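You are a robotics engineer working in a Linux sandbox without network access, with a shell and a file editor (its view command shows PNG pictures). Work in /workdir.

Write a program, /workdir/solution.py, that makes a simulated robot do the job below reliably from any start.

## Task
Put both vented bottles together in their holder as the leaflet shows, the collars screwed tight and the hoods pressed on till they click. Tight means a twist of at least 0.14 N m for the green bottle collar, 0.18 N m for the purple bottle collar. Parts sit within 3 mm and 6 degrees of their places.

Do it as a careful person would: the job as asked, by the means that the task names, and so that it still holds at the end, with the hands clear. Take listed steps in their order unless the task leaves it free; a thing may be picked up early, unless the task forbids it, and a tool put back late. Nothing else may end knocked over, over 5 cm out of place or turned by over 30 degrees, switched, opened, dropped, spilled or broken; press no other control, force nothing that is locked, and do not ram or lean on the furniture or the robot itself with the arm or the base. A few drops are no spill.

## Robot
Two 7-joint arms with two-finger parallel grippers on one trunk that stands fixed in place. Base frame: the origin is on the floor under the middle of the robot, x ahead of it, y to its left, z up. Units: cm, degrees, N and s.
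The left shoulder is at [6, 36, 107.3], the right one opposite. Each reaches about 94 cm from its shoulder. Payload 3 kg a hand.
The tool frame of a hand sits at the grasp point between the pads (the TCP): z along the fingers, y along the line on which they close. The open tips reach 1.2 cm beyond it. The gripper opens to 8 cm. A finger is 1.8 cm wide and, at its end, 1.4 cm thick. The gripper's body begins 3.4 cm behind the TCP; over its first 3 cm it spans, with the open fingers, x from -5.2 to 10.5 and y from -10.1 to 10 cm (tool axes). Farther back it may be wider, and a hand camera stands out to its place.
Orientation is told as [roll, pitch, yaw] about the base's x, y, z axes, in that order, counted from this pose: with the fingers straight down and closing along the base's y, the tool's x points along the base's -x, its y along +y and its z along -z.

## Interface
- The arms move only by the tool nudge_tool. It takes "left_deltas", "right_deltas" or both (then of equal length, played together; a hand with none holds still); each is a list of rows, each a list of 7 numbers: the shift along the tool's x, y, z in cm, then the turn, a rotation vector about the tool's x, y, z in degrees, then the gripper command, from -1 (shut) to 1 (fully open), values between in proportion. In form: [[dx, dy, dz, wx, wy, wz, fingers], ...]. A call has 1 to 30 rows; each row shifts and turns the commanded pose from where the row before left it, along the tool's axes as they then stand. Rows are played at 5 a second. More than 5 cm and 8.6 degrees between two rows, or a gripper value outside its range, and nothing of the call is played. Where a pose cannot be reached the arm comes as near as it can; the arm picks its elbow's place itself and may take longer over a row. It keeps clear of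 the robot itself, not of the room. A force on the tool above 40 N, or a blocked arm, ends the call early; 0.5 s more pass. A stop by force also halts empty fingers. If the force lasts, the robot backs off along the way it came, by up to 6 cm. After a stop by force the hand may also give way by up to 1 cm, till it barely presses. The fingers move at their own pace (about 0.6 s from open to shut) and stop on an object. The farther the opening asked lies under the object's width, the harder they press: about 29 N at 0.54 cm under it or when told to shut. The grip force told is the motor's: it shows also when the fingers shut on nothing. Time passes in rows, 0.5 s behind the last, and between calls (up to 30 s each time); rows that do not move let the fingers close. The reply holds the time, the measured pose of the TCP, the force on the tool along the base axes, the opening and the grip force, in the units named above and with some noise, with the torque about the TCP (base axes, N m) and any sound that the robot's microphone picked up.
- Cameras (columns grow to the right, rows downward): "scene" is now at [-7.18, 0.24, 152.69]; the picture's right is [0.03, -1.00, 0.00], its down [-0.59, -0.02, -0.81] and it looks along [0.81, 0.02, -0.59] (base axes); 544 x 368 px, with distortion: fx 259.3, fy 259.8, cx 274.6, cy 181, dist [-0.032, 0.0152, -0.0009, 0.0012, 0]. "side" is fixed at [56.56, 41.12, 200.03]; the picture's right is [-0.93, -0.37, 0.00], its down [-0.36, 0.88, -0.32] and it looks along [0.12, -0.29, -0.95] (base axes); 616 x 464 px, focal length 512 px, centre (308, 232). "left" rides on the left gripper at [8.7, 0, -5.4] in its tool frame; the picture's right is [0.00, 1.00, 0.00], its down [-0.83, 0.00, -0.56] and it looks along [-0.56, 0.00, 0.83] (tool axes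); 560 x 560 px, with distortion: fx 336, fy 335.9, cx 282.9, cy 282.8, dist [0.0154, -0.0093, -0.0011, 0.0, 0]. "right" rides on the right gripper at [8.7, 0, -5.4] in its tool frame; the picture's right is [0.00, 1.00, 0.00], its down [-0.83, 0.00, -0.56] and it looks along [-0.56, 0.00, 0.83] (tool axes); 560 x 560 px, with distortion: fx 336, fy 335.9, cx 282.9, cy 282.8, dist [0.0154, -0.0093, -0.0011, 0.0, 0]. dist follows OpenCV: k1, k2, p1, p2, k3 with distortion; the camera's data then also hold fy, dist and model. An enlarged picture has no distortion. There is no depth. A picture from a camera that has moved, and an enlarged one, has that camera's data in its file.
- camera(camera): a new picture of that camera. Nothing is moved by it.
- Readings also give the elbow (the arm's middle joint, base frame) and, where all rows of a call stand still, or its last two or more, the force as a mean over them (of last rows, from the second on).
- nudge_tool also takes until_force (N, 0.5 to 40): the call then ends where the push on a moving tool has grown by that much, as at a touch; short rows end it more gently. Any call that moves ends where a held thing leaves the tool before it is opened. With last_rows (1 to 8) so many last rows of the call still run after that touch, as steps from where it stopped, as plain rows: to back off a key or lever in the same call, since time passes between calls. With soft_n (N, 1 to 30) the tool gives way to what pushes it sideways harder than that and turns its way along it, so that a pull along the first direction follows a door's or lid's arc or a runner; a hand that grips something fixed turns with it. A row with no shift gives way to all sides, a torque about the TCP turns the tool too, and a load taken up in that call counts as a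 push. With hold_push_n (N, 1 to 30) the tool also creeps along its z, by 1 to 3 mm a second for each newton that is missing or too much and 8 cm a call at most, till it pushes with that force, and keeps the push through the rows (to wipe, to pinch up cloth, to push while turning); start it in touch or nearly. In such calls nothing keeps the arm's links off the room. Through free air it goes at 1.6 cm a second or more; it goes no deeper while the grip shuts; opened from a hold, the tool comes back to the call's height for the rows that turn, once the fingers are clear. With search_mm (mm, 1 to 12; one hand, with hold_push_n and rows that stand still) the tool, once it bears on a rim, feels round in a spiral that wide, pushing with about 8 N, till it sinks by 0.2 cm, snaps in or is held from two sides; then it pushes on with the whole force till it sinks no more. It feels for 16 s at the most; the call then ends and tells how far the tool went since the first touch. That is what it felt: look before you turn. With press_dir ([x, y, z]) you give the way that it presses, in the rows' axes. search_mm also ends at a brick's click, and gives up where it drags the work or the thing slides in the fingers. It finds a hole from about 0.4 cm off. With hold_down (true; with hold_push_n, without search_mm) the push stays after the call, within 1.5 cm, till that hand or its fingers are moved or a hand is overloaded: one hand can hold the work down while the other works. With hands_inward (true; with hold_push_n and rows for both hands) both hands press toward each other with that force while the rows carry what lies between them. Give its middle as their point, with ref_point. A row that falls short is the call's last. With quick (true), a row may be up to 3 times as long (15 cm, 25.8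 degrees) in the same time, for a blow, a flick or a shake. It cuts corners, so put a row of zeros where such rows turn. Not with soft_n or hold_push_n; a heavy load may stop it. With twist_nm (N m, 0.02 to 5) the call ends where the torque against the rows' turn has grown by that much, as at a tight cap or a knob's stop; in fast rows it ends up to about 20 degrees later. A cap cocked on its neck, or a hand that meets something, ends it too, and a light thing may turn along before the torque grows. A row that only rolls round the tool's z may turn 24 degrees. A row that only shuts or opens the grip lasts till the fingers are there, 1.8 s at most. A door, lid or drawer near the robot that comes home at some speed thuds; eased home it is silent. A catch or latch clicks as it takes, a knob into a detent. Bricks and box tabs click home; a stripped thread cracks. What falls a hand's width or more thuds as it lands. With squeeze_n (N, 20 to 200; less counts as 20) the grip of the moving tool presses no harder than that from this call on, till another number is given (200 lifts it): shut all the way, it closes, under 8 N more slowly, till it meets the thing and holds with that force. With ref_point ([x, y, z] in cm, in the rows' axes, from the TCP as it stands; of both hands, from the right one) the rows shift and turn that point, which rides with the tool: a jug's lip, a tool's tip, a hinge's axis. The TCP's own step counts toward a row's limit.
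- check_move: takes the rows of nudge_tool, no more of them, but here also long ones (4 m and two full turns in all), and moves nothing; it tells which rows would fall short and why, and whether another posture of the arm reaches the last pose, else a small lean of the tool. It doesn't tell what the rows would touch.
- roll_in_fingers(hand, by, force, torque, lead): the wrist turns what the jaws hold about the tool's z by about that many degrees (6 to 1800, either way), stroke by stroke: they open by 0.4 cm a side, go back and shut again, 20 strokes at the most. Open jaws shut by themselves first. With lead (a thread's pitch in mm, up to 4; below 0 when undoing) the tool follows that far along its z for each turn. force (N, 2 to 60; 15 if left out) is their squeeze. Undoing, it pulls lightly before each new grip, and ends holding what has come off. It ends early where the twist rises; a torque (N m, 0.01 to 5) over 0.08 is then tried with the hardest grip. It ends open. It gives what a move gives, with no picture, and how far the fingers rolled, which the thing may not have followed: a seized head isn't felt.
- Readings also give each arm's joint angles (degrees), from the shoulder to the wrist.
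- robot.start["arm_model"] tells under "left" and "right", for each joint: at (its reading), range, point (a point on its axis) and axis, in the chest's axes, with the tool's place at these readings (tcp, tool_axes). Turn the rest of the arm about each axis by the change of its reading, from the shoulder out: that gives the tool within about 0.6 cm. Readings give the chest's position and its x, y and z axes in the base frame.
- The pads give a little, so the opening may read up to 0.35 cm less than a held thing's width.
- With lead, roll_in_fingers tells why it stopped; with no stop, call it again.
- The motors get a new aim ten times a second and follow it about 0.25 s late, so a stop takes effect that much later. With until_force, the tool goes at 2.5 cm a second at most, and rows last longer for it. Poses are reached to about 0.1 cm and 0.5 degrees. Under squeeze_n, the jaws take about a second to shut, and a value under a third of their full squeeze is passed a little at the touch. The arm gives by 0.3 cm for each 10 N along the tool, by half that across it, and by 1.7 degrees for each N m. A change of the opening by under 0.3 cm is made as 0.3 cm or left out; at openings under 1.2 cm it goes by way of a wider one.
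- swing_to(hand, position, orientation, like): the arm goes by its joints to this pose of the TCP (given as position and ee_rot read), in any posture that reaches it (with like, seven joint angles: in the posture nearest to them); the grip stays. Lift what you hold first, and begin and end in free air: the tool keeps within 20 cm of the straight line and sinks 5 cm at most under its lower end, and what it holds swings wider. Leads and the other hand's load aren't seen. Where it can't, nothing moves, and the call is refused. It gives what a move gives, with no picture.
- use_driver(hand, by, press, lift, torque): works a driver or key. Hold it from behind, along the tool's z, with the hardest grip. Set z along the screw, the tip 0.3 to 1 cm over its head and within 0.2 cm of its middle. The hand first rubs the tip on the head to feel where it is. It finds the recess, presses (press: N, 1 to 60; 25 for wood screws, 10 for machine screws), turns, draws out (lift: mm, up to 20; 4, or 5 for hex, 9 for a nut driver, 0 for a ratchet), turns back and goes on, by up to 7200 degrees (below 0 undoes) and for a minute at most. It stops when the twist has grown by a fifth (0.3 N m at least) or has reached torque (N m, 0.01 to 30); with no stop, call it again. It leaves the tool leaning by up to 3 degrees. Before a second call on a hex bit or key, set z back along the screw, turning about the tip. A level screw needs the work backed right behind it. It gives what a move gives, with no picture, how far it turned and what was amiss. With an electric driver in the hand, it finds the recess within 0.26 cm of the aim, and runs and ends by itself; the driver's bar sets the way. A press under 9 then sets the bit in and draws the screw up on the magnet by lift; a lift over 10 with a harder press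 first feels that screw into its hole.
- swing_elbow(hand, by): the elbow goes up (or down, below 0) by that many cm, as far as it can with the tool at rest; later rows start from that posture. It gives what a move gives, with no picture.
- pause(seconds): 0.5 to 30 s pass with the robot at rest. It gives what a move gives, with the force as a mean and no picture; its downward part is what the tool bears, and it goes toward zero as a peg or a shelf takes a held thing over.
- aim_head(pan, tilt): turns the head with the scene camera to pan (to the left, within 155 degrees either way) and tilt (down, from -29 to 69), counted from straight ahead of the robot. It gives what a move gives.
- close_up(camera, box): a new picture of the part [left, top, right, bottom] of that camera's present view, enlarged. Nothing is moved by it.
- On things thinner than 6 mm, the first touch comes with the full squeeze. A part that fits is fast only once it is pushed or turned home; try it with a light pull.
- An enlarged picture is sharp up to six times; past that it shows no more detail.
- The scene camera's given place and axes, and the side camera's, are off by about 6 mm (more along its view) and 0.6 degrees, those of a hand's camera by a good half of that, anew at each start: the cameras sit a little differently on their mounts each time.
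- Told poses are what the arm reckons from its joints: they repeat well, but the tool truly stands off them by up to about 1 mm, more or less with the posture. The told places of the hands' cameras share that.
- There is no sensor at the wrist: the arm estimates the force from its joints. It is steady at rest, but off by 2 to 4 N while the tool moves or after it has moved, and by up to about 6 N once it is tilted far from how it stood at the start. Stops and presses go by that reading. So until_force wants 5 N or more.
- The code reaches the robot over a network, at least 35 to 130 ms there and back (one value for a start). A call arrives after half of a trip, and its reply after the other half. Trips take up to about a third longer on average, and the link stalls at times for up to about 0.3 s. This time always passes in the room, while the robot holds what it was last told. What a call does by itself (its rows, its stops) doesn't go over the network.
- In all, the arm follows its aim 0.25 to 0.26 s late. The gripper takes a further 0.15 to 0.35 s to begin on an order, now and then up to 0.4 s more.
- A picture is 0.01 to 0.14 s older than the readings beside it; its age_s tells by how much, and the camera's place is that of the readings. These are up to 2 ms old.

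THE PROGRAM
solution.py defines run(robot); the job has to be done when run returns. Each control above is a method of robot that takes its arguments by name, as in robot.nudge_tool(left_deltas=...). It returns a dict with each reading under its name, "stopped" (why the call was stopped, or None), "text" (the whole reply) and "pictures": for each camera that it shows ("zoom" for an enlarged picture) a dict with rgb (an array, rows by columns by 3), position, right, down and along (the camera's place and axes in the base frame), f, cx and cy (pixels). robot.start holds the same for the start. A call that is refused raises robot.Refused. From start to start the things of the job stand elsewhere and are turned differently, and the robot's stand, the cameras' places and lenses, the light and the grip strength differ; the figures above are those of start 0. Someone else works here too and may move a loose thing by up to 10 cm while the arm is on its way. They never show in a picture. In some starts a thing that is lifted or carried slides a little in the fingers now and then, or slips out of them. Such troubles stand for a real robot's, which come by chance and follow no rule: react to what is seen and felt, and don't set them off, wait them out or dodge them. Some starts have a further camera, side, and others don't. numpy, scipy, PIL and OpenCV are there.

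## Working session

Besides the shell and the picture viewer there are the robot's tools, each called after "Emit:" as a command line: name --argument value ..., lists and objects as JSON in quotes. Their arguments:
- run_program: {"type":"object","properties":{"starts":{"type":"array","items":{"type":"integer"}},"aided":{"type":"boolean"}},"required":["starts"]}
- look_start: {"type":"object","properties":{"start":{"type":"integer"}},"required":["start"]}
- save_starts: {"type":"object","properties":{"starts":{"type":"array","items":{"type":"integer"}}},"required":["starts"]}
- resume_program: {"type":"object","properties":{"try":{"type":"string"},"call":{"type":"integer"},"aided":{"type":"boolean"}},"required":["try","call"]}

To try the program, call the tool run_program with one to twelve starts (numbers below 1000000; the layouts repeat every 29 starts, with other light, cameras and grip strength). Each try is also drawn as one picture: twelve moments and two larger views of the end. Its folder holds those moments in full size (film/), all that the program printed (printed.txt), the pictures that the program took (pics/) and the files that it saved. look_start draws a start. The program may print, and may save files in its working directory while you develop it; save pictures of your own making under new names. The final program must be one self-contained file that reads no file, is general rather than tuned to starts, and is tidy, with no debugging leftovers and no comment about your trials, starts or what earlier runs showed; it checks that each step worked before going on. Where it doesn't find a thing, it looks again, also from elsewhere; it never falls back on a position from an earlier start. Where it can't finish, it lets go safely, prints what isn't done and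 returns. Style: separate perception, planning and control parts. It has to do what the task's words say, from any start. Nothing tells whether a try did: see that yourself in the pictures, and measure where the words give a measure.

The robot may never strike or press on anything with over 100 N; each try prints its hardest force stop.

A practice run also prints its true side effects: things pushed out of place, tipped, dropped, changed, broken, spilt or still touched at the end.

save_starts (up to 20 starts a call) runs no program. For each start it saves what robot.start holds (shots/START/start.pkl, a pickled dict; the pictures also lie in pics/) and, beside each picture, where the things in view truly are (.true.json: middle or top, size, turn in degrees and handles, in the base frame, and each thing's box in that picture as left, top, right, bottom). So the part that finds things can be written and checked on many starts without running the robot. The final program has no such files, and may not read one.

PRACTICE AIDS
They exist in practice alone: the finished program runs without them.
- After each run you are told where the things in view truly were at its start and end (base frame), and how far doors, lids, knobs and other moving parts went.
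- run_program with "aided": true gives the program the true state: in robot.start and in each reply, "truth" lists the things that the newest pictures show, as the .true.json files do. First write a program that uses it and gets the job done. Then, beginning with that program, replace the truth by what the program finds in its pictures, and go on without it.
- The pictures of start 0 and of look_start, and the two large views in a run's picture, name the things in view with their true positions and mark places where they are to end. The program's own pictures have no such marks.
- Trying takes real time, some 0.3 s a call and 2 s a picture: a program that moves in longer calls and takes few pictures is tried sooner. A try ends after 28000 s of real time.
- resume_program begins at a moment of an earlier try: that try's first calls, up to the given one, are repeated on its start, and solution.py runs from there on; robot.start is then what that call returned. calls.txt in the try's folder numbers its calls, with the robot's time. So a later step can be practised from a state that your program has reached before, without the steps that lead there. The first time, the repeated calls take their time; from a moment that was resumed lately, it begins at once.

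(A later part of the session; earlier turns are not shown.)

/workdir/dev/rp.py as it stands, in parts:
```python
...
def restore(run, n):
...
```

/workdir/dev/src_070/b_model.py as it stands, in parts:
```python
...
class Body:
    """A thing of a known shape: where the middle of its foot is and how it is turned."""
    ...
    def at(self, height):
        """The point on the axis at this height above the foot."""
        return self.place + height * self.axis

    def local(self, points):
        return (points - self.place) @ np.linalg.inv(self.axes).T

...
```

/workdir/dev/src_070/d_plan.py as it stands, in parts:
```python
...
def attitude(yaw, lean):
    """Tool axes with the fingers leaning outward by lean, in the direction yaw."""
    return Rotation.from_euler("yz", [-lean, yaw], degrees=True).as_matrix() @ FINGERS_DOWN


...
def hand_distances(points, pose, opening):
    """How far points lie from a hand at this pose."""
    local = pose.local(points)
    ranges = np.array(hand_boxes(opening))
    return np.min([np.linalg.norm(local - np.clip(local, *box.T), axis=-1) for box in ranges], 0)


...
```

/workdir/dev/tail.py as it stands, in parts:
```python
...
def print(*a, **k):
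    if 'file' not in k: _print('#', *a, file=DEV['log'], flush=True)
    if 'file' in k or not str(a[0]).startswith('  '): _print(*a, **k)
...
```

View /workdir/dev/out/s.png

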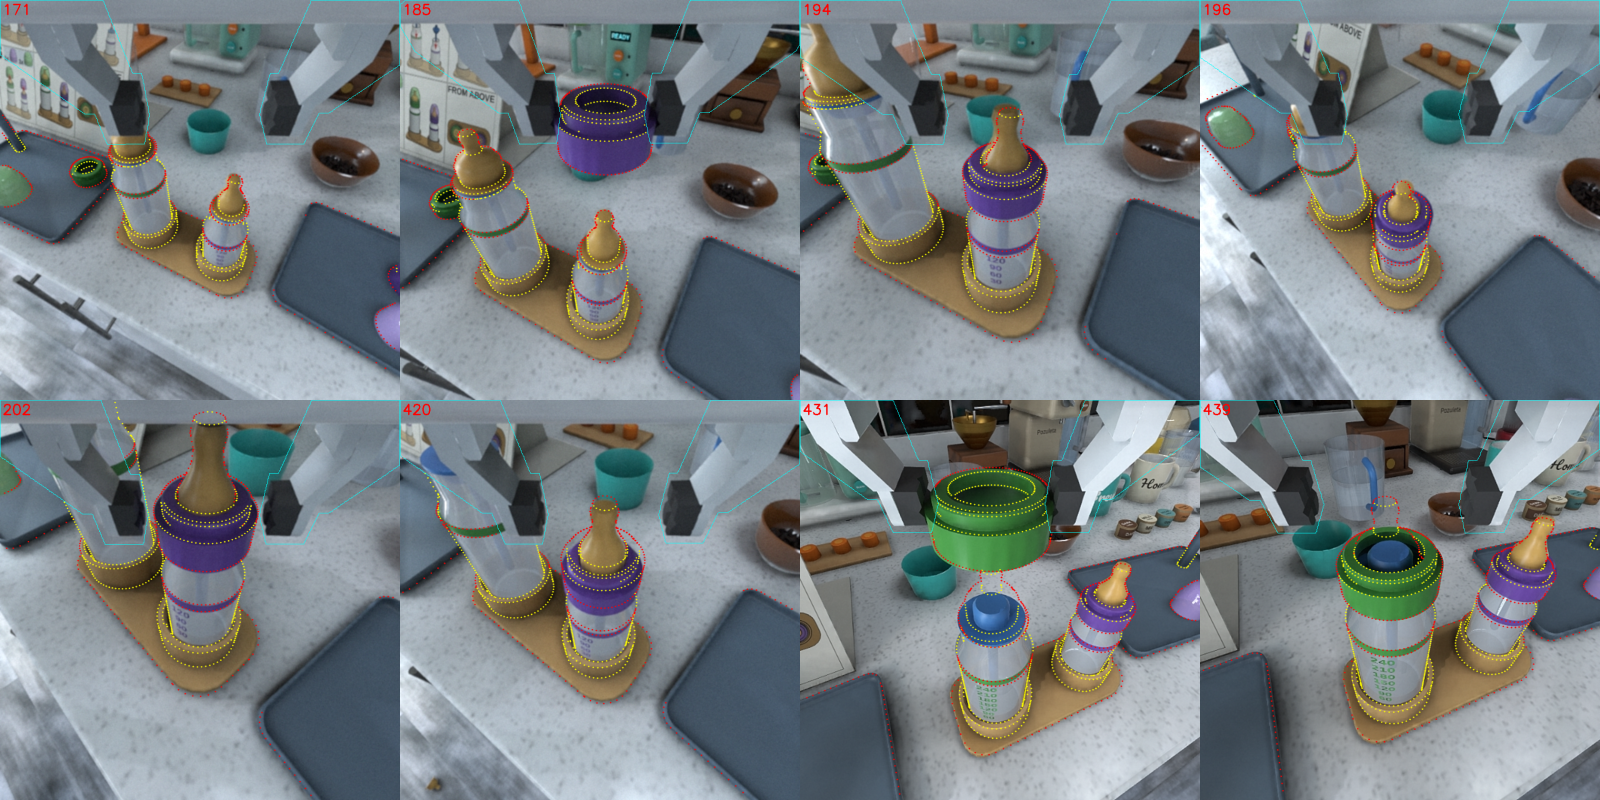

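```bash
cd /workdir; grep -n -i "heard\|thud" runs/070_start213/trace.txt | cut -c1-260; cat runs/070_start213/printed.txt; ls runs/070_start213/film; sed -n 195,215p runs/070_start213/calls.txt | cut -c1-200; sed -n 414,421p runs/070_start213/calls.txt | cut -c1-200
```

```text
444:281 r 1 {'squeeze_n': 22} [71.02, -6.15, 103.36] [-0.  0. 45.] F [0.1, -2.9, 1.7] Tz -0.11 w 4.34 18.7 j 12 33 16 77 -9 70 -15  heard: thud
445:282 r 6 {'twist_nm': 0.45} [71.01, -6.15, 103.35] [-0.  0. 30.] F [-2.3, -4.0, 2.6] Tz 0.03 w 4.34 19.3 j 14 33 13 77 -8 70 -1  heard: thud, thud
792:541 r 1  [71.43, -5.99, 108.42] [ 0. -6. 25.] F [-2.3, -3.2, 18.3] Tz 0.14 w 0.0 18.2 j 16 28 10 78 -5 67 2  heard: snap
842:577 l 1  [71.89, 3.89, 111.53] [ -0.  -5. -25.] F [-1.5, 1.1, 16.7] Tz 0.06 w 0.0 24.0 j 23 31 4 69 -2 74 2  heard: snap
Trouble: the purple collar has been moved
Trouble: the purple collar has been moved
plan left 20 turn 45 lean 0 15 0.0
plan right -5 turn 30 lean 0 75 0.0
Both bottles are together.
calls 586 pics 95 real 2005 cpu 85
00_0s.png
01_54s.png
02_81s.png
03_119s.png
04_169s.png
05_213s.png
06_309s.png
07_384s.png
08_527s.png
09_724s.png
10_804s.png
11_907s.png
195 340.3 s nudge_tool
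196 340.4 s camera
197 343.9 s nudge_tool
198 344.0 s camera
199 345.1 s nudge_tool
200 345.1 s camera
201 346.9 s nudge_tool
202 346.9 s camera
203 347.2 s check_move
204 352.2 s nudge_tool
205 354.8 s nudge_tool
206 356.5 s nudge_tool
207 357.3 s nudge_tool
208 358.0 s nudge_tool
209 359.7 s nudge_tool
210 361.8 s nudge_tool
211 363.2 s nudge_tool
212 364.2 s nudge_tool
213 364.9 s nudge_tool
214 366.5 s nudge_tool
215 368.3 s nudge_tool
414 632.9 s nudge_tool
415 634.1 s nudge_tool
416 634.2 s check_move
417 640.0 s nudge_tool
418 641.9 s nudge_tool
419 642.9 s nudge_tool
420 643.0 s camera
421 647.3 s nudge_tool
```

View /workdir/runs/070_start213/film.png

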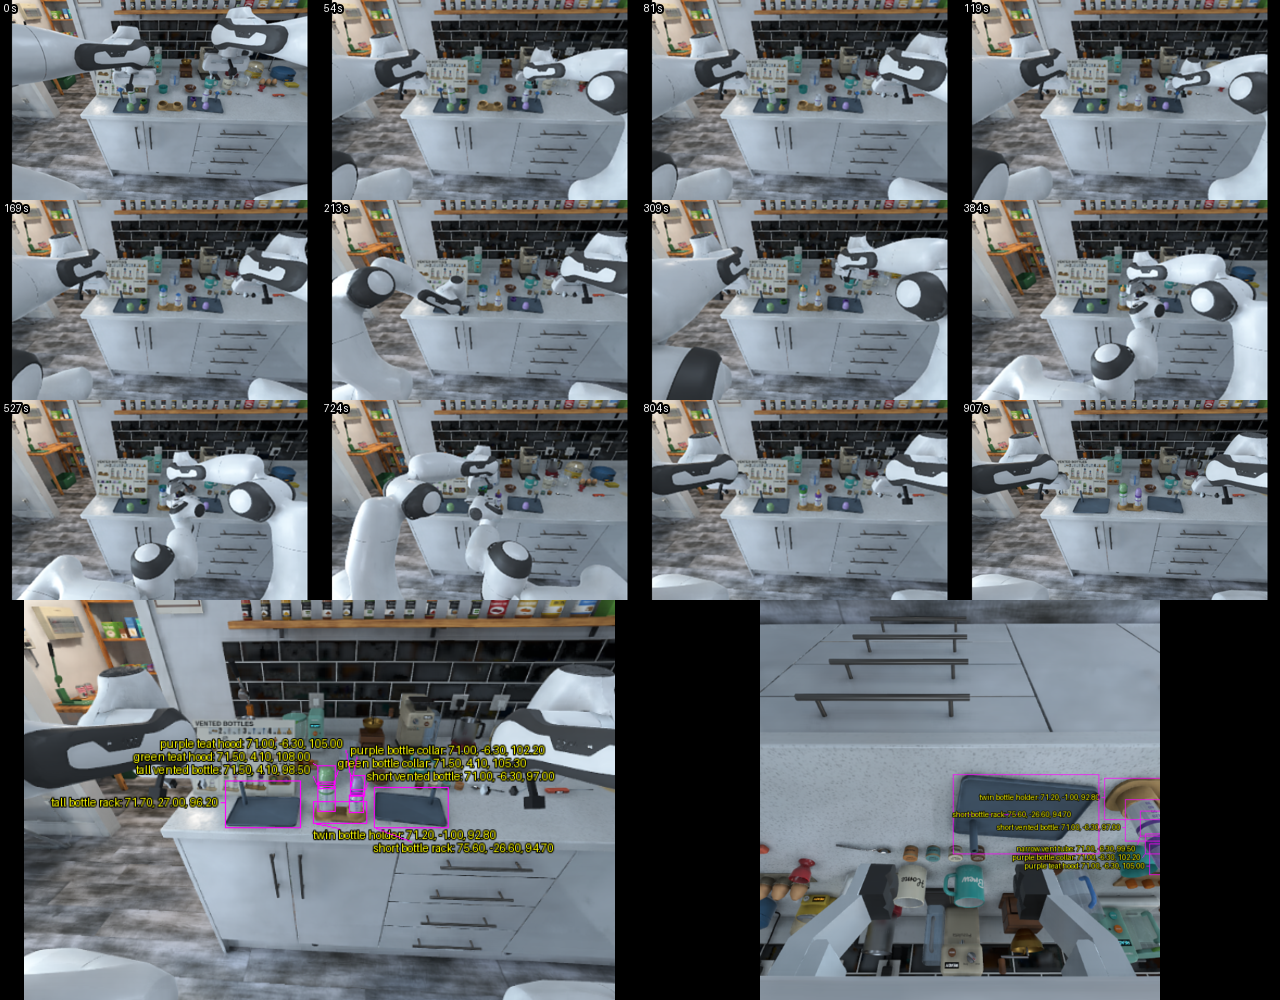

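```bash
cd /workdir; awk 'NR>=420 && NR<=452' runs/070_start213/trace.txt | cut -c1-200; python - <<'E'
import sys; sys.argv=['x']; exec(open('/workdir/dev/rp.py').read())
w,v,P=restore('070_start213',202)
teat=P['green teat'].body
print(teat.place, teat.at(4.1), P['purple collar'].body.place)
hull=teat.hull()
for yaw in (25,30,35,40,45,50):
    pose=Body(None,[71.05,-6.12,103.3],attitude(yaw,0))
    d=hand_distances(hull,pose,5.5); i=d.argmin()
    print(yaw,d.min(),pose.local(hull[i]), pose.local(teat.at(4.1)))
E
```

```text
257 r 6 {'twist_nm': 0.45} [71.04, -6.12, 103.32] [-1.  0. 30.] F [0.6, -2.3, 3.8] Tz -0.07 w 4.34 18.8 j 14 33 14 77 -9 70 -1 
258 r 1  [71.11, -6.12, 103.16] [-1.  0. 30.] F [-0.5, -2.4, 1.2] Tz -0.12 w 5.52 0.1 j 14 33 14 77 -9 70 0 
259 r 2  [71.03, -6.21, 103.3] [-0. -0. 46.] F [-0.2, -2.6, 0.7] Tz 0.19 w 5.52 0.0 j 12 33 16 78 -10 69 -15 
260 r 1 {'squeeze_n': 22} [71.04, -6.15, 103.39] [-0. -0. 46.] F [-2.3, -4.4, 2.8] Tz 0.16 w 4.28 19.5 j 12 33 16 77 -10 70 -15 
261 r 6 {'twist_nm': 0.45} [71.05, -6.13, 103.38] [-0.  0. 30.] F [-2.1, -2.0, 5.1] Tz 0.05 w 4.28 19.4 j 14 33 14 77 -8 70 -1 
262 r 1  [71.03, -6.13, 103.38] [-0.  0. 30.] F [-0.1, -1.7, 0.7] Tz 0.03 w 5.49 0.0 j 14 33 14 77 -8 70 -1 
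263 r 2  [71.14, -6.24, 103.16] [-0. -0. 45.] F [-1.9, -2.0, 1.3] Tz -0.08 w 5.49 0.1 j 12 33 16 77 -9 69 -15 
264 r 1  [71.11, -6.09, 103.37] [-1. -0. 45.] F [-0.9, -1.7, 0.1] Tz -0.05 w 5.49 0.0 j 12 33 16 78 -10 69 -15 
265 r 1 {'squeeze_n': 22} [71.1, -6.08, 103.37] [-1. -0. 45.] F [-1.1, -1.4, 0.6] Tz -0.05 w 4.31 19.0 j 12 33 16 78 -10 69 -15 
266 r 6 {'twist_nm': 0.45} [71.11, -6.08, 103.35] [-1.  0. 30.] F [-0.2, -2.9, 3.7] Tz 0.1 w 4.31 19.2 j 14 33 13 77 -9 70 0 
267 r 1  [71.12, -6.07, 103.14] [-1. -0. 30.] F [0.2, -2.6, 0.8] Tz 0.03 w 5.52 0.1 j 14 33 14 77 -8 69 0 
268 r 2  [71.02, -6.17, 103.4] [-0.  0. 46.] F [0.3, -2.7, -0.7] Tz -0.16 w 5.52 0.1 j 12 33 16 78 -10 70 -15 
269 r 1 {'squeeze_n': 22} [71.05, -6.13, 103.35] [-0. -0. 46.] F [-0.8, -2.6, 0.0] Tz -0.13 w 4.34 18.9 j 12 33 16 78 -9 69 -15 
270 r 6 {'twist_nm': 0.45} [71.02, -6.11, 103.33] [-1. -0. 31.] F [0.0, -1.7, 4.2] Tz -0.07 w 4.34 19.7 j 14 32 13 78 -8 69 -1 
271 r 1  [71.04, -6.13, 103.2] [-1. -0. 31.] F [-0.3, -2.6, 2.1] Tz 0.01 w 5.52 0.1 j 14 32 13 78 -8 69 -1 
272 r 2  [71.06, -6.15, 103.36] [-0.  0. 46.] F [0.5, -3.3, -0.5] Tz 0.08 w 5.52 0.0 j 12 33 16 77 -9 70 -15 
273 r 1 {'squeeze_n': 22} [71.09, -6.1, 103.32] [-0.  0. 45.] F [-0.2, -2.0, -0.9] Tz 0.06 w 4.28 19.6 j 12 33 16 77 -9 70 -15 
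274 r 6 {'twist_nm': 0.45} [71.09, -6.13, 103.29] [-1.  0. 30.] F [-0.8, -2.5, 3.2] Tz 0.1 w 4.28 19.7 j 14 33 13 77 -8 70 -1 
275 r 1  [71.08, -6.11, 103.22] [-0.  0. 30.] F [-0.3, -2.8, 1.7] Tz 0.17 w 5.49 0.0 j 14 33 13 77 -8 70 -1 
276 r 2  [71.13, -6.18, 103.35] [-0. -0. 45.] F [-2.0, -2.6, 1.1] Tz -0.07 w 5.49 0.2 j 12 33 16 78 -9 69 -15 
277 r 1 {'squeeze_n': 22} [71.15, -6.11, 103.28] [-0. -0. 45.] F [-3.2, -3.6, 1.2] Tz 0.05 w 4.31 19.5 j 12 33 16 77 -9 69 -15 
278 r 6 {'twist_nm': 0.45} [71.07, -6.13, 103.26] [-1. -0. 30.] F [-1.9, -1.1, 3.4] Tz 0.06 w 4.31 18.9 j 14 32 13 78 -8 69 -1 
279 r 1  [71.18, -6.14, 103.11] [-1. -0. 30.] F [-1.3, -1.4, 0.3] Tz 0.05 w 5.52 0.0 j 14 33 13 77 -8 69 -1 
280 r 2  [71.01, -6.15, 103.36] [-0.  0. 45.] F [0.2, -2.9, 1.5] Tz -0.11 w 5.52 0.0 j 12 33 16 77 -9 70 -15 
281 r 1 {'squeeze_n': 22} [71.02, -6.15, 103.36] [-0.  0. 45.] F [0.1, -2.9, 1.7] Tz -0.11 w 4.34 18.7 j 12 33 16 77 -9 70 -15  heard: thud
282 r 6 {'twist_nm': 0.45} [71.01, -6.15, 103.35] [-0.  0. 30.] F [-2.3, -4.0, 2.6] Tz 0.03 w 4.34 19.3 j 14 33 13 77 -8 70 -1  heard: thud, thud
283 r 1  [70.97, -6.15, 103.24] [-0.  0. 30.] F [-1.3, -4.3, 1.3] Tz 0.06 w 5.52 0.0 j 14 33 13 77 -8 70 -1 
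284 r 2  [71.11, -6.07, 103.3] [-0.  0. 45.] F [0.4, -4.3, 2.8] Tz -0.05 w 5.52 0.1 j 13 33 15 77 -9 70 -15 
285 r 1 {'squeeze_n': 22} [71.09, -6.11, 103.3] [-0. -0. 45.] F [-0.4, -0.6, 2.2] Tz -0.19 w 4.28 19.2 j 13 33 15 77 -9 69 -15 
286 r 6 {'twist_nm': 0.45} [71.12, -6.09, 103.28] [-1. -0. 30.] F [0.5, -1.1, 2.3] Tz -0.05 w 4.28 18.8 j 15 33 13 77 -8 70 -1 
287 r 1  [71.13, -6.1, 103.16] [-0. -0. 30.] F [-0.6, -0.7, 2.4] Tz 0.01 w 5.49 0.2 j 14 33 13 77 -8 69 -1 
288 r 2  [71.12, -6.14, 103.31] [-0. -0. 45.] F [0.3, -4.8, 1.9] Tz 0.03 w 5.49 0.1 j 13 33 15 78 -9 69 -15 
289 r 1 {'squeeze_n': 22} [71.08, -6.12, 103.35] [-0. -0. 45.] F [0.4, -1.3, 2.1] Tz 0.06 w 4.31 18.9 j 13 33 15 78 -9 69 -15 
[ 71.59   4.25 105.31] [ 71.6    4.24 109.41] [ 71.14  -6.14 101.5 ]
25 1.0562489657685132 [-4.26  9.19 -5.51] [-4.88  9.16 -6.11]
30 1.8356142753906255 [-5.04  8.7  -5.51] [-5.66  8.7  -6.11]
35 2.3719416735371306 [-5.04  8.12 -4.01] [-6.39  8.17 -6.11]
40 2.939546432124201 [-5.73  7.65 -4.01] [-7.08  7.59 -6.11]
45 3.4913643904355625 [-6.07  6.95 -3.51] [-7.71  6.94 -6.11]
50 3.979884626179754 [-6.64  6.18 -3.51] [-8.29  6.24 -6.11]
```

```bash
cd /workdir; python - <<'E'
import cv2
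a=cv2.imread('runs/070_start213/film/07_384s.png'); b=cv2.imread('runs/070_start213/film/08_527s.png'); print(a.shape)
h,w=a.shape[:2]
f=lambda im: cv2.resize(im[int(h*.2):int(h*.65),int(w*.33):int(w*.67)],None,fx=4,fy=4,interpolation=cv2.INTER_CUBIC)
import numpy as np
cv2.imwrite('dev/out/s.png',np.hstack([f(a),f(b)]))
E
```

```text
(400, 640, 3)
```

View /workdir/dev/out/s.png

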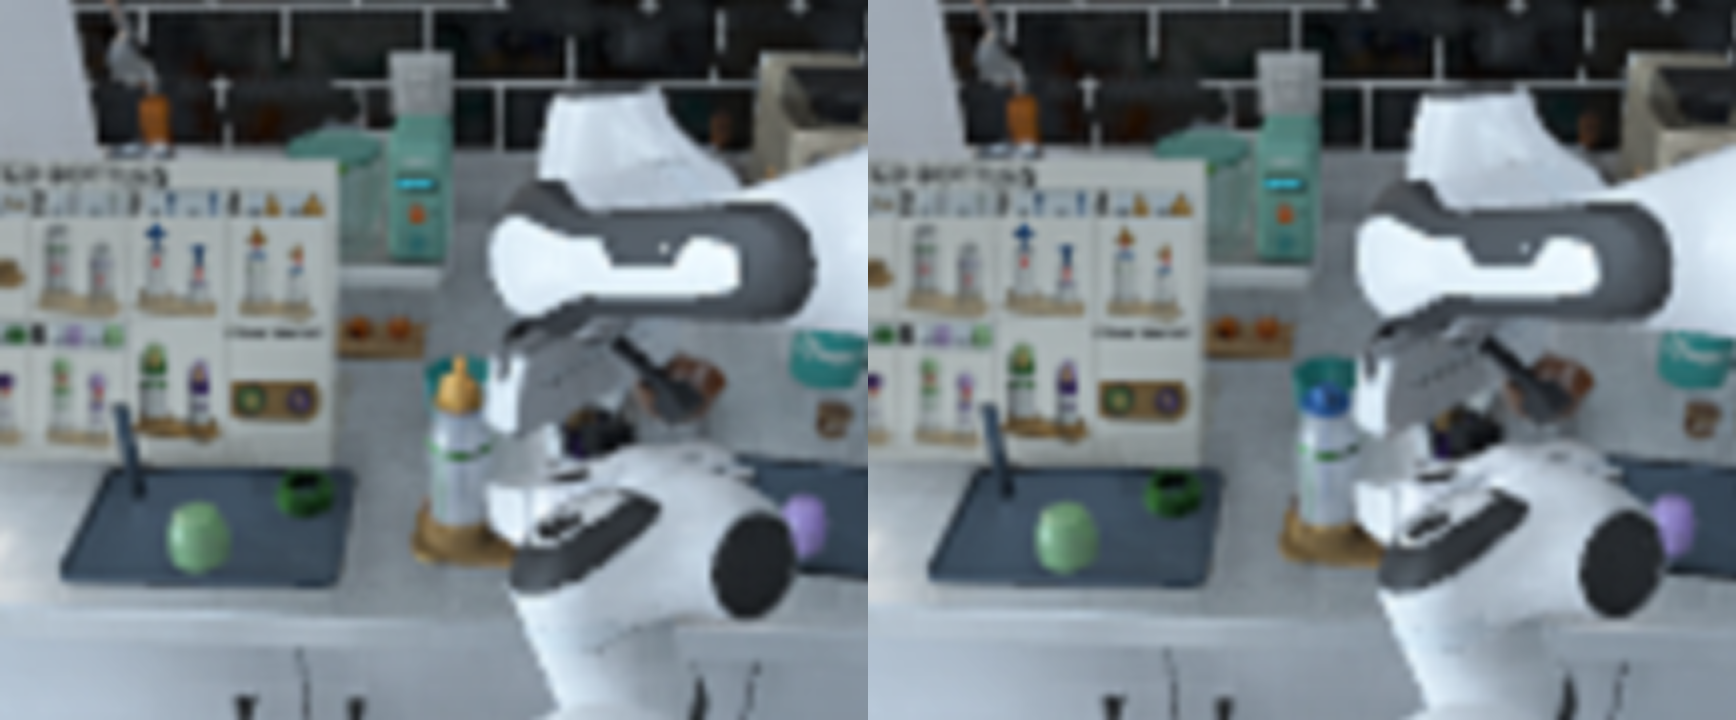

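```bash
cd /workdir; cat > solution.py <<'E'
import numpy as np
def show(robot, tag):
    r = robot.camera(camera="scene")
    for t in r.get("truth") or []:
        if t["name"] in ("wide latex teat", "wide vent tube", "tall vented bottle", "twin bottle holder"):
            print(tag, r["time_s"], t["name"], t["centre"], t.get("tilt"), t.get("yaw"))
def run(robot):
    show(robot, "first")
    for i in range(4):
        r = robot.pause(seconds=1.0)
        print([l for l in r["text"].splitlines() if l.startswith("heard")])
        show(robot, "pause")
E
```

```text
(no output)
```

Emit:
resume_program --try "070_start213" --call 279 --aided true

```text
start 213: the program crashed; ended at 456 s after 1 calls; force stops 0; side effects: feed short is still touched; picture: runs/071_start213/film.png
truly, at the start (base frame, cm): twin bottle holder middle [71.3, -1.0, 92.8], turned -92.0 degrees; tall vented bottle middle [75.7, 27.6, 98.1], turned -89.0 degrees; wide vent tube middle [76.0, 35.6, 98.1], turned -179.0 degrees; wide latex teat middle [68.3, 19.5, 93.4], turned -179.0 degrees; short vented bottle middle [79.5, -27.6, 96.6], turned -97.0 degrees; narrow vent tube middle [79.0, -35.6, 96.6], turned 173.0 degrees; narrow latex teat middle [73.1, -18.7, 93.4], turned 173.0 degrees; green bottle collar middle [75.9, 19.1, 92.5], turned -179.0 degrees; green teat hood middle [67.7, 27.4, 93.6], turned -179.0 degrees; purple bottle collar middle [80.6, -19.2, 92.5], turned 173.0 degrees; purple teat hood middle [71.6, -26.6, 93.6], turned 173.0 degrees; tall bottle rack middle [71.7, 27.0, 96.2], turned -89.0 degrees; short bottle rack middle [75.6, -26.6, 94.7], turned -97.0 degrees
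truly, at the end (base frame, cm): twin bottle holder middle [71.3, -1.0, 92.8], turned -92.0 degrees; tall vented bottle middle [71.4, 4.2, 98.5], turned -126.0 degrees; wide vent tube middle [71.5, 4.2, 101.0], turned 157.0 degrees; wide latex teat middle [71.6, 4.2, 107.5], turned 141.0 degrees; short vented bottle middle [71.1, -6.2, 97.1], turned -78.0 degrees; narrow vent tube middle [71.1, -6.2, 99.5], turned -167.0 degrees; narrow latex teat middle [71.2, -6.2, 104.6], turned 167.0 degrees; green bottle collar middle [75.9, 19.1, 92.5], turned -179.0 degrees; green teat hood middle [67.7, 27.4, 93.6], turned -179.0 degrees; purple bottle collar middle [71.1, -6.2, 102.5], turned -43.0 degrees; purple teat hood middle [71.6, -26.6, 93.6], turned 173.0 degrees; short bottle rack middle [75.6, -26.6, 94.7], turned -97.0 degrees; puree pot middle [93.0, 5.0, 93.5], turned -90.0 degrees; coffee bean dish middle [94.0, -18.0, 93.3], turned -90.0 degrees; tall bottle rack middle [71.7, 27.0, 96.2], turned -89.0 degrees; dark coffee pod middle [91.0, -34.0, 92.3], turned -90.0 degrees
Traceback (most recent call last):
  File "solution.py", line 8, in run
    show(robot, "first")
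    ~~~~^^^^^^^^^^^^^^^^
  File "solution.py", line 6, in show
    print(tag, r["time_s"], t["name"], t["centre"], t.get("tilt"), t.get("yaw"))
               ~^^^^^^^^^^
KeyError: 'time_s'
```

```bash
cd /workdir; cat > solution.py <<'E'
import numpy as np
def show(robot, tag):
    r = robot.camera(camera="scene")
    print(tag, [(t["name"][:9], t["centre"], t.get("tilt"), t.get("yaw")) for t in r.get("truth") or [] if t["name"] in ("wide latex teat", "wide vent tube", "tall vented bottle")])
def run(robot):
    show(robot, "first")
    for i in range(6):
        r = robot.pause(seconds=1.0)
        show(robot, "%s %s" % (r["time_s"], [l for l in r["text"].splitlines() if l.startswith("heard")]))
E
```

```text
(no output)
```

Emit:
resume_program --try "070_start213" --call 279 --aided true

```text
start 213: the program ran to its end; ended at 466 s after 13 calls; force stops 0; side effects: feed short is still touched; picture: runs/072_start213/film.png
truly, at the start (base frame, cm): twin bottle holder middle [71.3, -1.0, 92.8], turned -92.0 degrees; tall vented bottle middle [75.7, 27.6, 98.1], turned -89.0 degrees; wide vent tube middle [76.0, 35.6, 98.1], turned -179.0 degrees; wide latex teat middle [68.3, 19.5, 93.4], turned -179.0 degrees; short vented bottle middle [79.5, -27.6, 96.6], turned -97.0 degrees; narrow vent tube middle [79.0, -35.6, 96.6], turned 173.0 degrees; narrow latex teat middle [73.1, -18.7, 93.4], turned 173.0 degrees; green bottle collar middle [75.9, 19.1, 92.5], turned -179.0 degrees; green teat hood middle [67.7, 27.4, 93.6], turned -179.0 degrees; purple bottle collar middle [80.6, -19.2, 92.5], turned 173.0 degrees; purple teat hood middle [71.6, -26.6, 93.6], turned 173.0 degrees; tall bottle rack middle [71.7, 27.0, 96.2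], turned -89.0 degrees; short bottle rack middle [75.6, -26.6, 94.7], turned -97.0 degrees
truly, at the end (base frame, cm): twin bottle holder middle [71.3, -1.0, 92.8], turned -92.0 degrees; tall vented bottle middle [71.4, 4.2, 98.5], turned -126.0 degrees; wide vent tube middle [71.5, 4.2, 101.0], turned 157.0 degrees; wide latex teat middle [71.6, 4.2, 107.5], turned 141.0 degrees; short vented bottle middle [71.0, -6.2, 97.1], turned -78.0 degrees; narrow vent tube middle [71.1, -6.2, 99.5], turned -167.0 degrees; narrow latex teat middle [71.2, -6.2, 104.6], turned 167.0 degrees; green bottle collar middle [75.9, 19.1, 92.5], turned -179.0 degrees; green teat hood middle [67.7, 27.4, 93.6], turned -179.0 degrees; purple bottle collar middle [71.1, -6.2, 102.5], turned -43.0 degrees; purple teat hood middle [71.6, -26.6, 93.6], turned 173.0 degrees; short bottle rack middle [75.6, -26.6, 94.7], turned -97.0 degrees; puree pot middle [93.0, 5.0, 93.5], turned -90.0 degrees; coffee bean dish middle [94.0, -18.0, 93.3], turned -90.0 degrees; tall bottle rack middle [71.7, 27.0, 96.2], turned -89.0 degrees; dark coffee pod middle [91.0, -34.0, 92.3], turned -90.0 degrees
first [('tall vent', [71.4, 4.2, 98.5], 0, -126.0), ('wide vent', [71.5, 4.2, 101.0], 0, 157.0), ('wide late', [71.6, 4.2, 107.5], 0, 141.0)]
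457.6 [] [('tall vent', [71.4, 4.2, 98.5], 0, -126.0), ('wide vent', [71.5, 4.2, 101.0], 0, 157.0), ('wide late', [71.6, 4.2, 107.5], 0, 141.0)]
459.2 [] [('tall vent', [71.4, 4.2, 98.5], 0, -126.0), ('wide vent', [71.5, 4.2, 101.0], 0, 157.0), ('wide late', [71.6, 4.2, 107.5], 0, 141.0)]
460.9 [] [('tall vent', [71.4, 4.2, 98.5], 0, -126.0), ('wide vent', [71.5, 4.2, 101.0], 0, 157.0), ('wide late', [71.6, 4.2, 107.5], 0, 141.0)]
462.5 [] [('tall vent', [71.4, 4.2, 98.5], 0, -126.0), ('wide vent', [71.5, 4.2, 101.0], 0, 157.0), ('wide late', [71.6, 4.2, 107.5], 0, 141.0)]
464.1 [] [('tall vent', [71.4, 4.2, 98.5], 0, -126.0), ('wide vent', [71.5, 4.2, 101.0], 0, 157.0), ('wide late', [71.6, 4.2, 107.5], 0, 141.0)]
465.8 [] [('tall vent', [71.4, 4.2, 98.5], 0, -126.0), ('wide vent', [71.5, 4.2, 101.0], 0, 157.0), ('wide late', [71.6, 4.2, 107.5], 0, 141.0)]
```

Emit:
resume_program --try "070_start213" --call 280 --aided true

```text
start 213: the program ran to its end; ended at 467 s after 13 calls; force stops 0; side effects: feed short is still touched; picture: runs/073_start213/film.png
truly, at the start (base frame, cm): twin bottle holder middle [71.3, -1.0, 92.8], turned -92.0 degrees; tall vented bottle middle [75.7, 27.6, 98.1], turned -89.0 degrees; wide vent tube middle [76.0, 35.6, 98.1], turned -179.0 degrees; wide latex teat middle [68.3, 19.5, 93.4], turned -179.0 degrees; short vented bottle middle [79.5, -27.6, 96.6], turned -97.0 degrees; narrow vent tube middle [79.0, -35.6, 96.6], turned 173.0 degrees; narrow latex teat middle [73.1, -18.7, 93.4], turned 173.0 degrees; green bottle collar middle [75.9, 19.1, 92.5], turned -179.0 degrees; green teat hood middle [67.7, 27.4, 93.6], turned -179.0 degrees; purple bottle collar middle [80.6, -19.2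, 92.5], turned 173.0 degrees; purple teat hood middle [71.6, -26.6, 93.6], turned 173.0 degrees; tall bottle rack middle [71.7, 27.0, 96.2], turned -89.0 degrees; short bottle rack middle [75.6, -26.6, 94.7], turned -97.0 degrees
truly, at the end (base frame, cm): twin bottle holder middle [71.3, -1.0, 92.8], turned -92.0 degrees; tall vented bottle middle [71.4, 4.1, 98.5], turned -124.0 degrees; wide vent tube middle [71.4, 4.1, 101.0], turned 172.0 degrees; wide latex teat middle [73.0, 12.0, 92.3], turned 70.0 degrees; short vented bottle middle [71.0, -6.2, 97.1], turned -78.0 degrees; narrow vent tube middle [71.1, -6.2, 99.5], turned -167.0 degrees; narrow latex teat middle [71.2, -6.2, 104.6], turned 167.0 degrees; green bottle collar middle [75.9, 19.1, 92.5], turned -179.0 degrees; green teat hood middle [67.7, 27.4, 93.6], turned -179.0 degrees; purple bottle collar middle [71.1, -6.2, 102.5], turned -43.0 degrees; purple teat hood middle [71.6, -26.6, 93.6], turned 173.0 degrees; short bottle rack middle [75.6, -26.6, 94.7], turned -97.0 degrees; puree pot middle [93.0, 5.0, 93.5], turned -90.0 degrees; coffee bean dish middle [94.0, -18.0, 93.3], turned -90.0 degrees; tall bottle rack middle [71.7, 27.0, 96.2], turned -89.0 degrees; dark coffee pod middle [91.0, -34.0, 92.3], turned -90.0 degrees
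first [('tall vent', [71.4, 4.2, 98.5], 0, -126.0), ('wide vent', [71.5, 4.2, 101.0], 0, 157.0), ('wide late', [71.6, 4.2, 107.5], 0, 141.0)]
458.6 [] [('tall vent', [71.4, 4.2, 98.5], 0, -126.0), ('wide vent', [71.5, 4.2, 101.0], 0, 157.0), ('wide late', [71.6, 4.2, 107.5], 0, 141.0)]
460.2 ['heard: thud'] [('tall vent', [71.4, 4.1, 98.5], 0, -124.0), ('wide vent', [71.4, 4.1, 101.0], 0, 172.0), ('wide late', [73.0, 12.0, 92.3], 116, 70.0)]
461.8 [] [('tall vent', [71.4, 4.1, 98.5], 0, -124.0), ('wide vent', [71.4, 4.1, 101.0], 0, 172.0), ('wide late', [73.0, 12.0, 92.3], 116, 70.0)]
463.4 [] [('tall vent', [71.4, 4.1, 98.5], 0, -124.0), ('wide vent', [71.4, 4.1, 101.0], 0, 172.0), ('wide late', [73.0, 12.0, 92.3], 116, 70.0)]
465.1 [] [('tall vent', [71.4, 4.1, 98.5], 0, -124.0), ('wide vent', [71.4, 4.1, 101.0], 0, 172.0), ('wide late', [73.0, 12.0, 92.3], 116, 70.0)]
466.7 [] [('tall vent', [71.4, 4.1, 98.5], 0, -124.0), ('wide vent', [71.4, 4.1, 101.0], 0, 172.0), ('wide late', [73.0, 12.0, 92.3], 116, 70.0)]
```

```bash
cd /workdir; cat > solution.py <<'E'
import numpy as np
last = [None]
def show(robot, tag):
    r = robot.camera(camera="scene")
    s = str([(t["centre"], t.get("tilt"), t.get("yaw")) for t in r.get("truth") or [] if t["name"] in ("wide latex teat", "wide vent tube")])
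    if s != last[0]: print(tag, s)
    last[0] = s
def run(robot):
    show(robot, "first")
    r = robot.pause(seconds=0.5); print(r["time_s"])
    for i in range(36):
        show(robot, i)
    r = robot.pause(seconds=0.5); print(r["time_s"])
E
```

```text
(no output)
```

Emit:
resume_program --try "070_start213" --call 280 --aided true

```text
start 213: the program ran to its end; ended at 462 s after 39 calls; force stops 0; side effects: feed short is still touched; picture: runs/074_start213/film.png
truly, at the start (base frame, cm): twin bottle holder middle [71.3, -1.0, 92.8], turned -92.0 degrees; tall vented bottle middle [75.7, 27.6, 98.1], turned -89.0 degrees; wide vent tube middle [76.0, 35.6, 98.1], turned -179.0 degrees; wide latex teat middle [68.3, 19.5, 93.4], turned -179.0 degrees; short vented bottle middle [79.5, -27.6, 96.6], turned -97.0 degrees; narrow vent tube middle [79.0, -35.6, 96.6], turned 173.0 degrees; narrow latex teat middle [73.1, -18.7, 93.4], turned 173.0 degrees; green bottle collar middle [75.9, 19.1, 92.5], turned -179.0 degrees; green teat hood middle [67.7, 27.4, 93.6], turned -179.0 degrees; purple bottle collar middle [80.6, -19.2, 92.5], turned 173.0 degrees; purple teat hood middle [71.6, -26.6, 93.6], turned 173.0 degrees; tall bottle rack middle [71.7, 27.0, 96.2], turned -89.0 degrees; short bottle rack middle [75.6, -26.6, 94.7], turned -97.0 degrees
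truly, at the end (base frame, cm): twin bottle holder middle [71.3, -1.0, 92.8], turned -92.0 degrees; tall vented bottle middle [71.4, 4.1, 98.5], turned -124.0 degrees; wide vent tube middle [71.4, 4.1, 101.0], turned 172.0 degrees; wide latex teat middle [73.0, 12.0, 92.3], turned 70.0 degrees; short vented bottle middle [71.0, -6.2, 97.1], turned -78.0 degrees; narrow vent tube middle [71.1, -6.2, 99.5], turned -167.0 degrees; narrow latex teat middle [71.2, -6.2, 104.6], turned 167.0 degrees; green bottle collar middle [75.9, 19.1, 92.5], turned -179.0 degrees; green teat hood middle [67.7, 27.4, 93.6], turned -179.0 degrees; purple bottle collar middle [71.1, -6.2, 102.5], turned -43.0 degrees; purple teat hood middle [71.6, -26.6, 93.6], turned 173.0 degrees; short bottle rack middle [75.6, -26.6, 94.7], turned -97.0 degrees; puree pot middle [93.0, 5.0, 93.5], turned -90.0 degrees; coffee bean dish middle [94.0, -18.0, 93.3], turned -90.0 degrees; tall bottle rack middle [71.7, 27.0, 96.2], turned -89.0 degrees; dark coffee pod middle [91.0, -34.0, 92.3], turned -90.0 degrees
first [([71.5, 4.2, 101.0], 0, 157.0), ([71.6, 4.2, 107.5], 0, 141.0)]
458.1
13 [([71.0, 3.5, 101.8], 10, 156.0), ([71.5, 4.9, 108.7], 21, 164.0)]
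14 [([71.4, 4.1, 101.1], 1, 171.0), ([71.7, 5.9, 108.5], 40, -166.0)]
15 [([71.5, 4.3, 101.0], 1, 171.0), ([72.2, 6.2, 108.0], 33, -159.0)]
16 [([71.4, 4.0, 101.0], 0, 172.0), ([72.8, 6.9, 107.0], 56, -171.0)]
17 [([71.4, 4.1, 101.0], 0, 172.0), ([73.5, 8.4, 104.5], 86, 158.0)]
18 [([71.4, 4.1, 101.0], 0, 172.0), ([74.3, 10.6, 99.4], 135, 116.0)]
19 [([71.4, 4.1, 101.0], 0, 172.0), ([74.8, 12.2, 94.0], 167, 107.0)]
20 [([71.4, 4.1, 101.0], 0, 172.0), ([74.5, 13.0, 94.6], 149, 100.0)]
21 [([71.4, 4.1, 101.0], 0, 172.0), ([74.1, 13.2, 92.8], 142, 86.0)]
22 [([71.4, 4.1, 101.0], 0, 172.0), ([73.4, 12.7, 92.5], 128, 77.0)]
23 [([71.4, 4.1, 101.0], 0, 172.0), ([72.8, 11.9, 92.4], 111, 74.0)]
24 [([71.4, 4.1, 101.0], 0, 172.0), ([73.0, 11.0, 92.3], 116, 39.0)]
25 [([71.4, 4.1, 101.0], 0, 172.0), ([73.2, 10.8, 92.3], 118, 8.0)]
26 [([71.4, 4.1, 101.0], 0, 172.0), ([73.1, 11.0, 92.3], 116, 38.0)]
27 [([71.4, 4.1, 101.0], 0, 172.0), ([73.0, 11.3, 92.3], 116, 57.0)]
28 [([71.4, 4.1, 101.0], 0, 172.0), ([73.0, 11.6, 92.3], 116, 65.0)]
29 [([71.4, 4.1, 101.0], 0, 172.0), ([73.0, 11.8, 92.3], 116, 68.0)]
30 [([71.4, 4.1, 101.0], 0, 172.0), ([73.0, 11.9, 92.3], 116, 69.0)]
31 [([71.4, 4.1, 101.0], 0, 172.0), ([73.0, 12.0, 92.3], 116, 70.0)]
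461.6
```

```bash
cd /workdir; grep -n "green teat" runs/070_start213/trace.txt | head -20 | cut -c1-150; awk '/^13[2-9] |^14[0-3] /' runs/070_start213/trace.txt | cut -c1-190; echo; for d in runs/0{67,70}_*; do echo -n "$d: "; grep -h "^plan" $d/printed.txt | tr '\n' ';'; echo; done; grep -l "thud" runs/0{5,6,7}*/trace.txt
```

```text
6:     find_standing green teat 0.81  q 0.15 0.2s
24:     find_standing green teat 0.85  q 0.17 0.7s
38:     find_standing green teat 0.29  q 0.29 0.2s
56:     find_standing green teat 0.16  q 0.13 0.8s
224:     see_again green teat True  q 0.79 0.0s
227:     see_again green teat True  q 0.88 0.1s
230:     see_again green teat True  q 0.90 0.1s
235:     see_held green teat True  q 0.74 0.1s
239:     see_held green teat True  q 0.73 0.1s
250:     sits green teat True [ 0.14  0.04 -0.04] tilt 0.3 q 0.89 0.0s
251:     see_seated green teat True   q 0.89 0.1s
277:     sits green teat True [ 0.32  0.03 -0.22] tilt 0.6 q 0.76 0.0s
278:     see_seated green teat True   q 0.76 0.1s
313:     sits green teat True [ 0.26  0.03 -0.17] tilt 0.6 q 0.78 0.0s
314:     see_seated green teat True   q 0.78 0.1s
132 l 2  [68.24, 19.48, 95.31] [  0. -20.  10.] F [-0.2, 2.9, -1.2] Tz -0.1 w 2.29 18.3 j -26 25 44 116 -47 34 59 
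133 l 9  [71.27, 4.2, 110.67] [  0. -20. -25.] F [0.7, 1.3, -1.0] Tz 0.01 w 2.29 17.2 j -20 32 58 90 -35 53 20 
134 camera {'camera': 'left'}
135 l 2  [71.41, 4.25, 109.69] [  1. -21. -25.] F [1.1, 2.0, -1.5] Tz 0.03 w 2.29 16.9 j -20 32 57 92 -37 51 21 
136 camera {'camera': 'left'}
137 l 1  [71.4, 4.15, 109.71] [  1. -22. -25.] F [0.8, 1.1, -1.3] Tz -0.05 w 2.29 17.2 j -20 32 57 92 -37 50 22 
138 l 1 {'until_force': 8} [71.49, 4.18, 109.19] [  0. -22. -25.] F [1.7, 0.0, -0.7] Tz -0.03 w 2.29 16.5 j -20 32 56 93 -37 49 22 
139 l 7 {'until_force': 14} [71.43, 4.11, 108.38] [  1. -22. -26.] F [2.1, 0.9, -0.7] Tz -0.14 w 2.98 25.4 j -19 32 56 93 -38 48 22 STOP stopped in row 6 (left hand): the force on the tool c
140 l 5 {'until_force': 18} [71.45, 4.26, 107.3] [  0. -22. -25.] F [0.7, 1.5, 3.6] Tz -0.04 w 3.16 22.4 j -19 33 55 94 -38 47 22 
141 l 1  [71.47, 4.24, 107.16] [  1. -22. -25.] F [1.7, 1.6, -1.4] Tz -0.01 w 4.34 0.1 j -19 33 55 94 -38 48 22 
142 l 2  [71.49, 4.23, 110.22] [  1. -22. -25.] F [0.4, 2.1, -1.3] Tz -0.23 w 4.34 0.1 j -19 31 56 92 -36 51 21 
143 camera {'camera': 'left'}

runs/067_start131: plan right 50 turn 75 lean 0 35 0.0;plan right 5 turn 40 lean 0 75 0.0;
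runs/067_start132: plan left 25 turn 50 lean 0 30 0.0;plan right -15 turn 20 lean 5 70 0.0;
runs/067_start133: plan left 25 turn 50 lean 0 15 0.0;plan right 0 turn 35 lean 0 75 0.0;
runs/067_start134: plan right 50 turn 75 lean 0 50 0.0;plan right -10 turn 25 lean 0 75 0.0;
runs/067_start136: plan left 25 turn 50 lean 0 15 0.0;plan right 10 turn 45 lean 0 75 0.0;
runs/067_start137: plan left 25 turn 50 lean 0 15 0.0;plan right 10 turn 45 lean 0 75 0.0;
runs/067_start138: plan left 25 turn 50 lean 0 30 0.0;plan right -15 turn 20 lean 3 70 0.0;
runs/067_start140: plan left 25 turn 55 lean 3 20 2.2;plan right 15 turn 50 lean 0 75 0.0;
runs/067_start141: plan left 25 turn 50 lean 0 35 0.0;plan right -20 turn 10 lean 12 60 0.0;
runs/067_start142: plan left 25 turn 50 lean 0 15 0.0;plan right 10 turn 45 lean 0 75 0.0;
runs/067_start167: plan left 25 turn 50 lean 0 25 0.0;plan right -10 turn 25 lean 3 70 0.0;
runs/067_start170: plan left 25 turn 50 lean 0 35 0.0;plan right -20 turn 10 lean 12 60 0.0;
runs/070_start205: plan left 25 turn 50 lean 0 25 0.0;plan right -10 turn 25 lean 0 75 0.0;
runs/070_start206: plan left 25 turn 50 lean 0 25 0.0;plan right -5 turn 30 lean 9 70 0.0;
runs/070_start208: plan left 25 turn 50 lean 0 20 0.0;plan right -5 turn 30 lean 0 75 0.0;
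runs/070_start209: plan left 25 turn 50 lean 0 30 0.0;plan right -15 turn 15 lean 10 65 0.0;
runs/070_start210: plan left 25 turn 50 lean 0 30 0.0;plan right -15 turn 20 lean 5 70 0.0;
runs/070_start211: plan left 25 turn 50 lean 0 15 0.0;plan right 5 turn 40 lean 0 75 0.0;
runs/070_start212: plan left 25 turn 50 lean 0 30 0.0;plan right -20 turn 15 lean 7 70 0.0;
runs/070_start213: plan left 20 turn 45 lean 0 15 0.0;plan right -5 turn 30 lean 0 75 0.0;
runs/070_start214: plan left 25 turn 50 lean 0 20 0.0;plan right -5 turn 30 lean 0 75 0.0;
runs/070_start215: plan left 25 turn 50 lean 0 25 0.0;plan right -15 turn 20 lean 9 70 0.0;
runs/070_start216: plan right 55 turn 80 lean 0 45 0.0;plan right 5 turn 40 lean 0 75 0.0;
runs/070_start217: plan right 50 turn 75 lean 0 50 0.0;plan right -10 turn 25 lean 0 75 0.0;
runs/050_start71/trace.txt
runs/054_start58/trace.txt
runs/055_start1/trace.txt
runs/055_start11/trace.txt
runs/055_start2/trace.txt
runs/055_start5/trace.txt
runs/055_start8/trace.txt
runs/055_start9/trace.txt
runs/056_start1/trace.txt
runs/056_start5/trace.txt
runs/056_start9/trace.txt
runs/057_start1/trace.txt
runs/057_start11/trace.txt
runs/057_start2/trace.txt
runs/062_start1/trace.txt
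runs/062_start12/trace.txt
runs/062_start4/trace.txt
runs/062_start7/trace.txt
runs/070_start213/trace.txt
runs/070_start216/trace.txt
```

```bash
cd /workdir; ls dev; ls shots | tr '\n' ' '; cat dev/data.py; cat dev/y5.py | head -30
```

```text
base.py
cramped.pkl
data.py
e1.py
e10.py
e11.py
e12.py
e2.py
e3.py
e4.py
e5.py
e6.py
e7.py
e8.py
e9.py
ed.py
fallen.pkl
final_064.py
lib.py
mk.sh
out
p.sh
r.py
rect.py
resume.py
rp.py
sheet.py
src_022
src_043
src_045
src_046
src_050
src_051
src_054
src_057
src_063
src_064
src_070
t1.py
t10.py
t11.py
t12.py
t13.py
t14.py
t15.py
t16.py
t17.py
t18.py
t19.py
t2.py
t20.py
t21.py
t22.py
t23.py
t24.py
t25.py
t26.py
t3.py
t30.py
t31.py
t32.py
t33.py
t34.py
t35.py
t36.py
t37.py
t38.py
t39.py
t4.py
t40.py
t41.py
t42.py
t5.py
t6.py
t7.py
t8.py
t9.py
tail.py
tw.py
x1.py
x10.py
x11.py
x12.py
x13.py
x14.py
x15.py
x16.py
x17.py
x2.py
x20.py
x21.py
x22.py
x23.py
x24.py
x25.py
x26.py
x27.py
x28.py
x3.py
x4.py
x5.py
x6.py
x7.py
x8.py
x9.py
x9h.py
y1.py
y2.py
y3.py
y4.py
y5.py
0 1 10 11 12 13 14 2 3 4 5 6 7 8 9 import pickle, glob, numpy as np
from scipy.spatial.transform import Rotation as Rot
def load(run): return pickle.load(open(glob.glob(f'/workdir/runs/{run}*/shots.pkl')[0], 'rb'))
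def truth_of(S):
    T = {}
    for s in S:
        for t in s.get('truth') or []: T.setdefault(t['name'], t)
    return T
def hand_of(s):
    h = s['cam']
    if h not in ('left', 'right'): return None
    r = s['read']
    return np.array(r[h+'_position']), Rot.from_euler('xyz', r[h+'_ee_rot'], degrees=True).as_matrix() @ np.diag([-1., 1, -1]), r[h+'_grip_width']
import sys; sys.argv=['x']
exec(open('/workdir/dev/rp.py').read())
import re,time
def held(w,part,view,sy):
    tool, opening = view.hand
    across, axis = tool.axes[:, 1], part.body.axis
    grip = Body(None, tool.world(PAD), np.column_stack([unit(np.cross(across, axis)), across, axis]))
    expected = part.body.reshaped(part.held_shape, across, SQUASH.get(part.kind, opening / part.width))
    rivals = [expected.swung(turned(np.radians(a) * across), grip.place) for a in range(-32, 33, 8) if a]
    shifts = grid(0.3, sy, 2.0, step=0.1) @ grip.axes.T
    t=time.time(); body, quality = refit(expected, view, shifts, IN_HAND, grip=grip, rivals=rivals)
    return '%.2f d%s t%.1f (%.1fs) y%.2f'%(quality, (body.middle-expected.middle)@grip.axes, angle_between(body.axis,expected.axis), time.time()-t, tool.local(body.middle)[1])
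for f in sorted(glob.glob('runs/06[357]_start*/trace.txt')):
    run=f[5:-10]; L=open(f).read().split('\n')
    for i,l in enumerate(L):
        m=re.match(r'\s+see_held (\w+ \w+) (True|False).* q ([\d.]+)',l)
        if m and float(m[3])<0.62:
            n=int(L[i-1].split()[0]); w,v,P=restore(run,n); p=P[m[1]]
            print(run,n,m[1],m[3],'\n   ',held(w,p,v,0),'\n   ',held(w,p,v,0.2))
    _c.clear()
```

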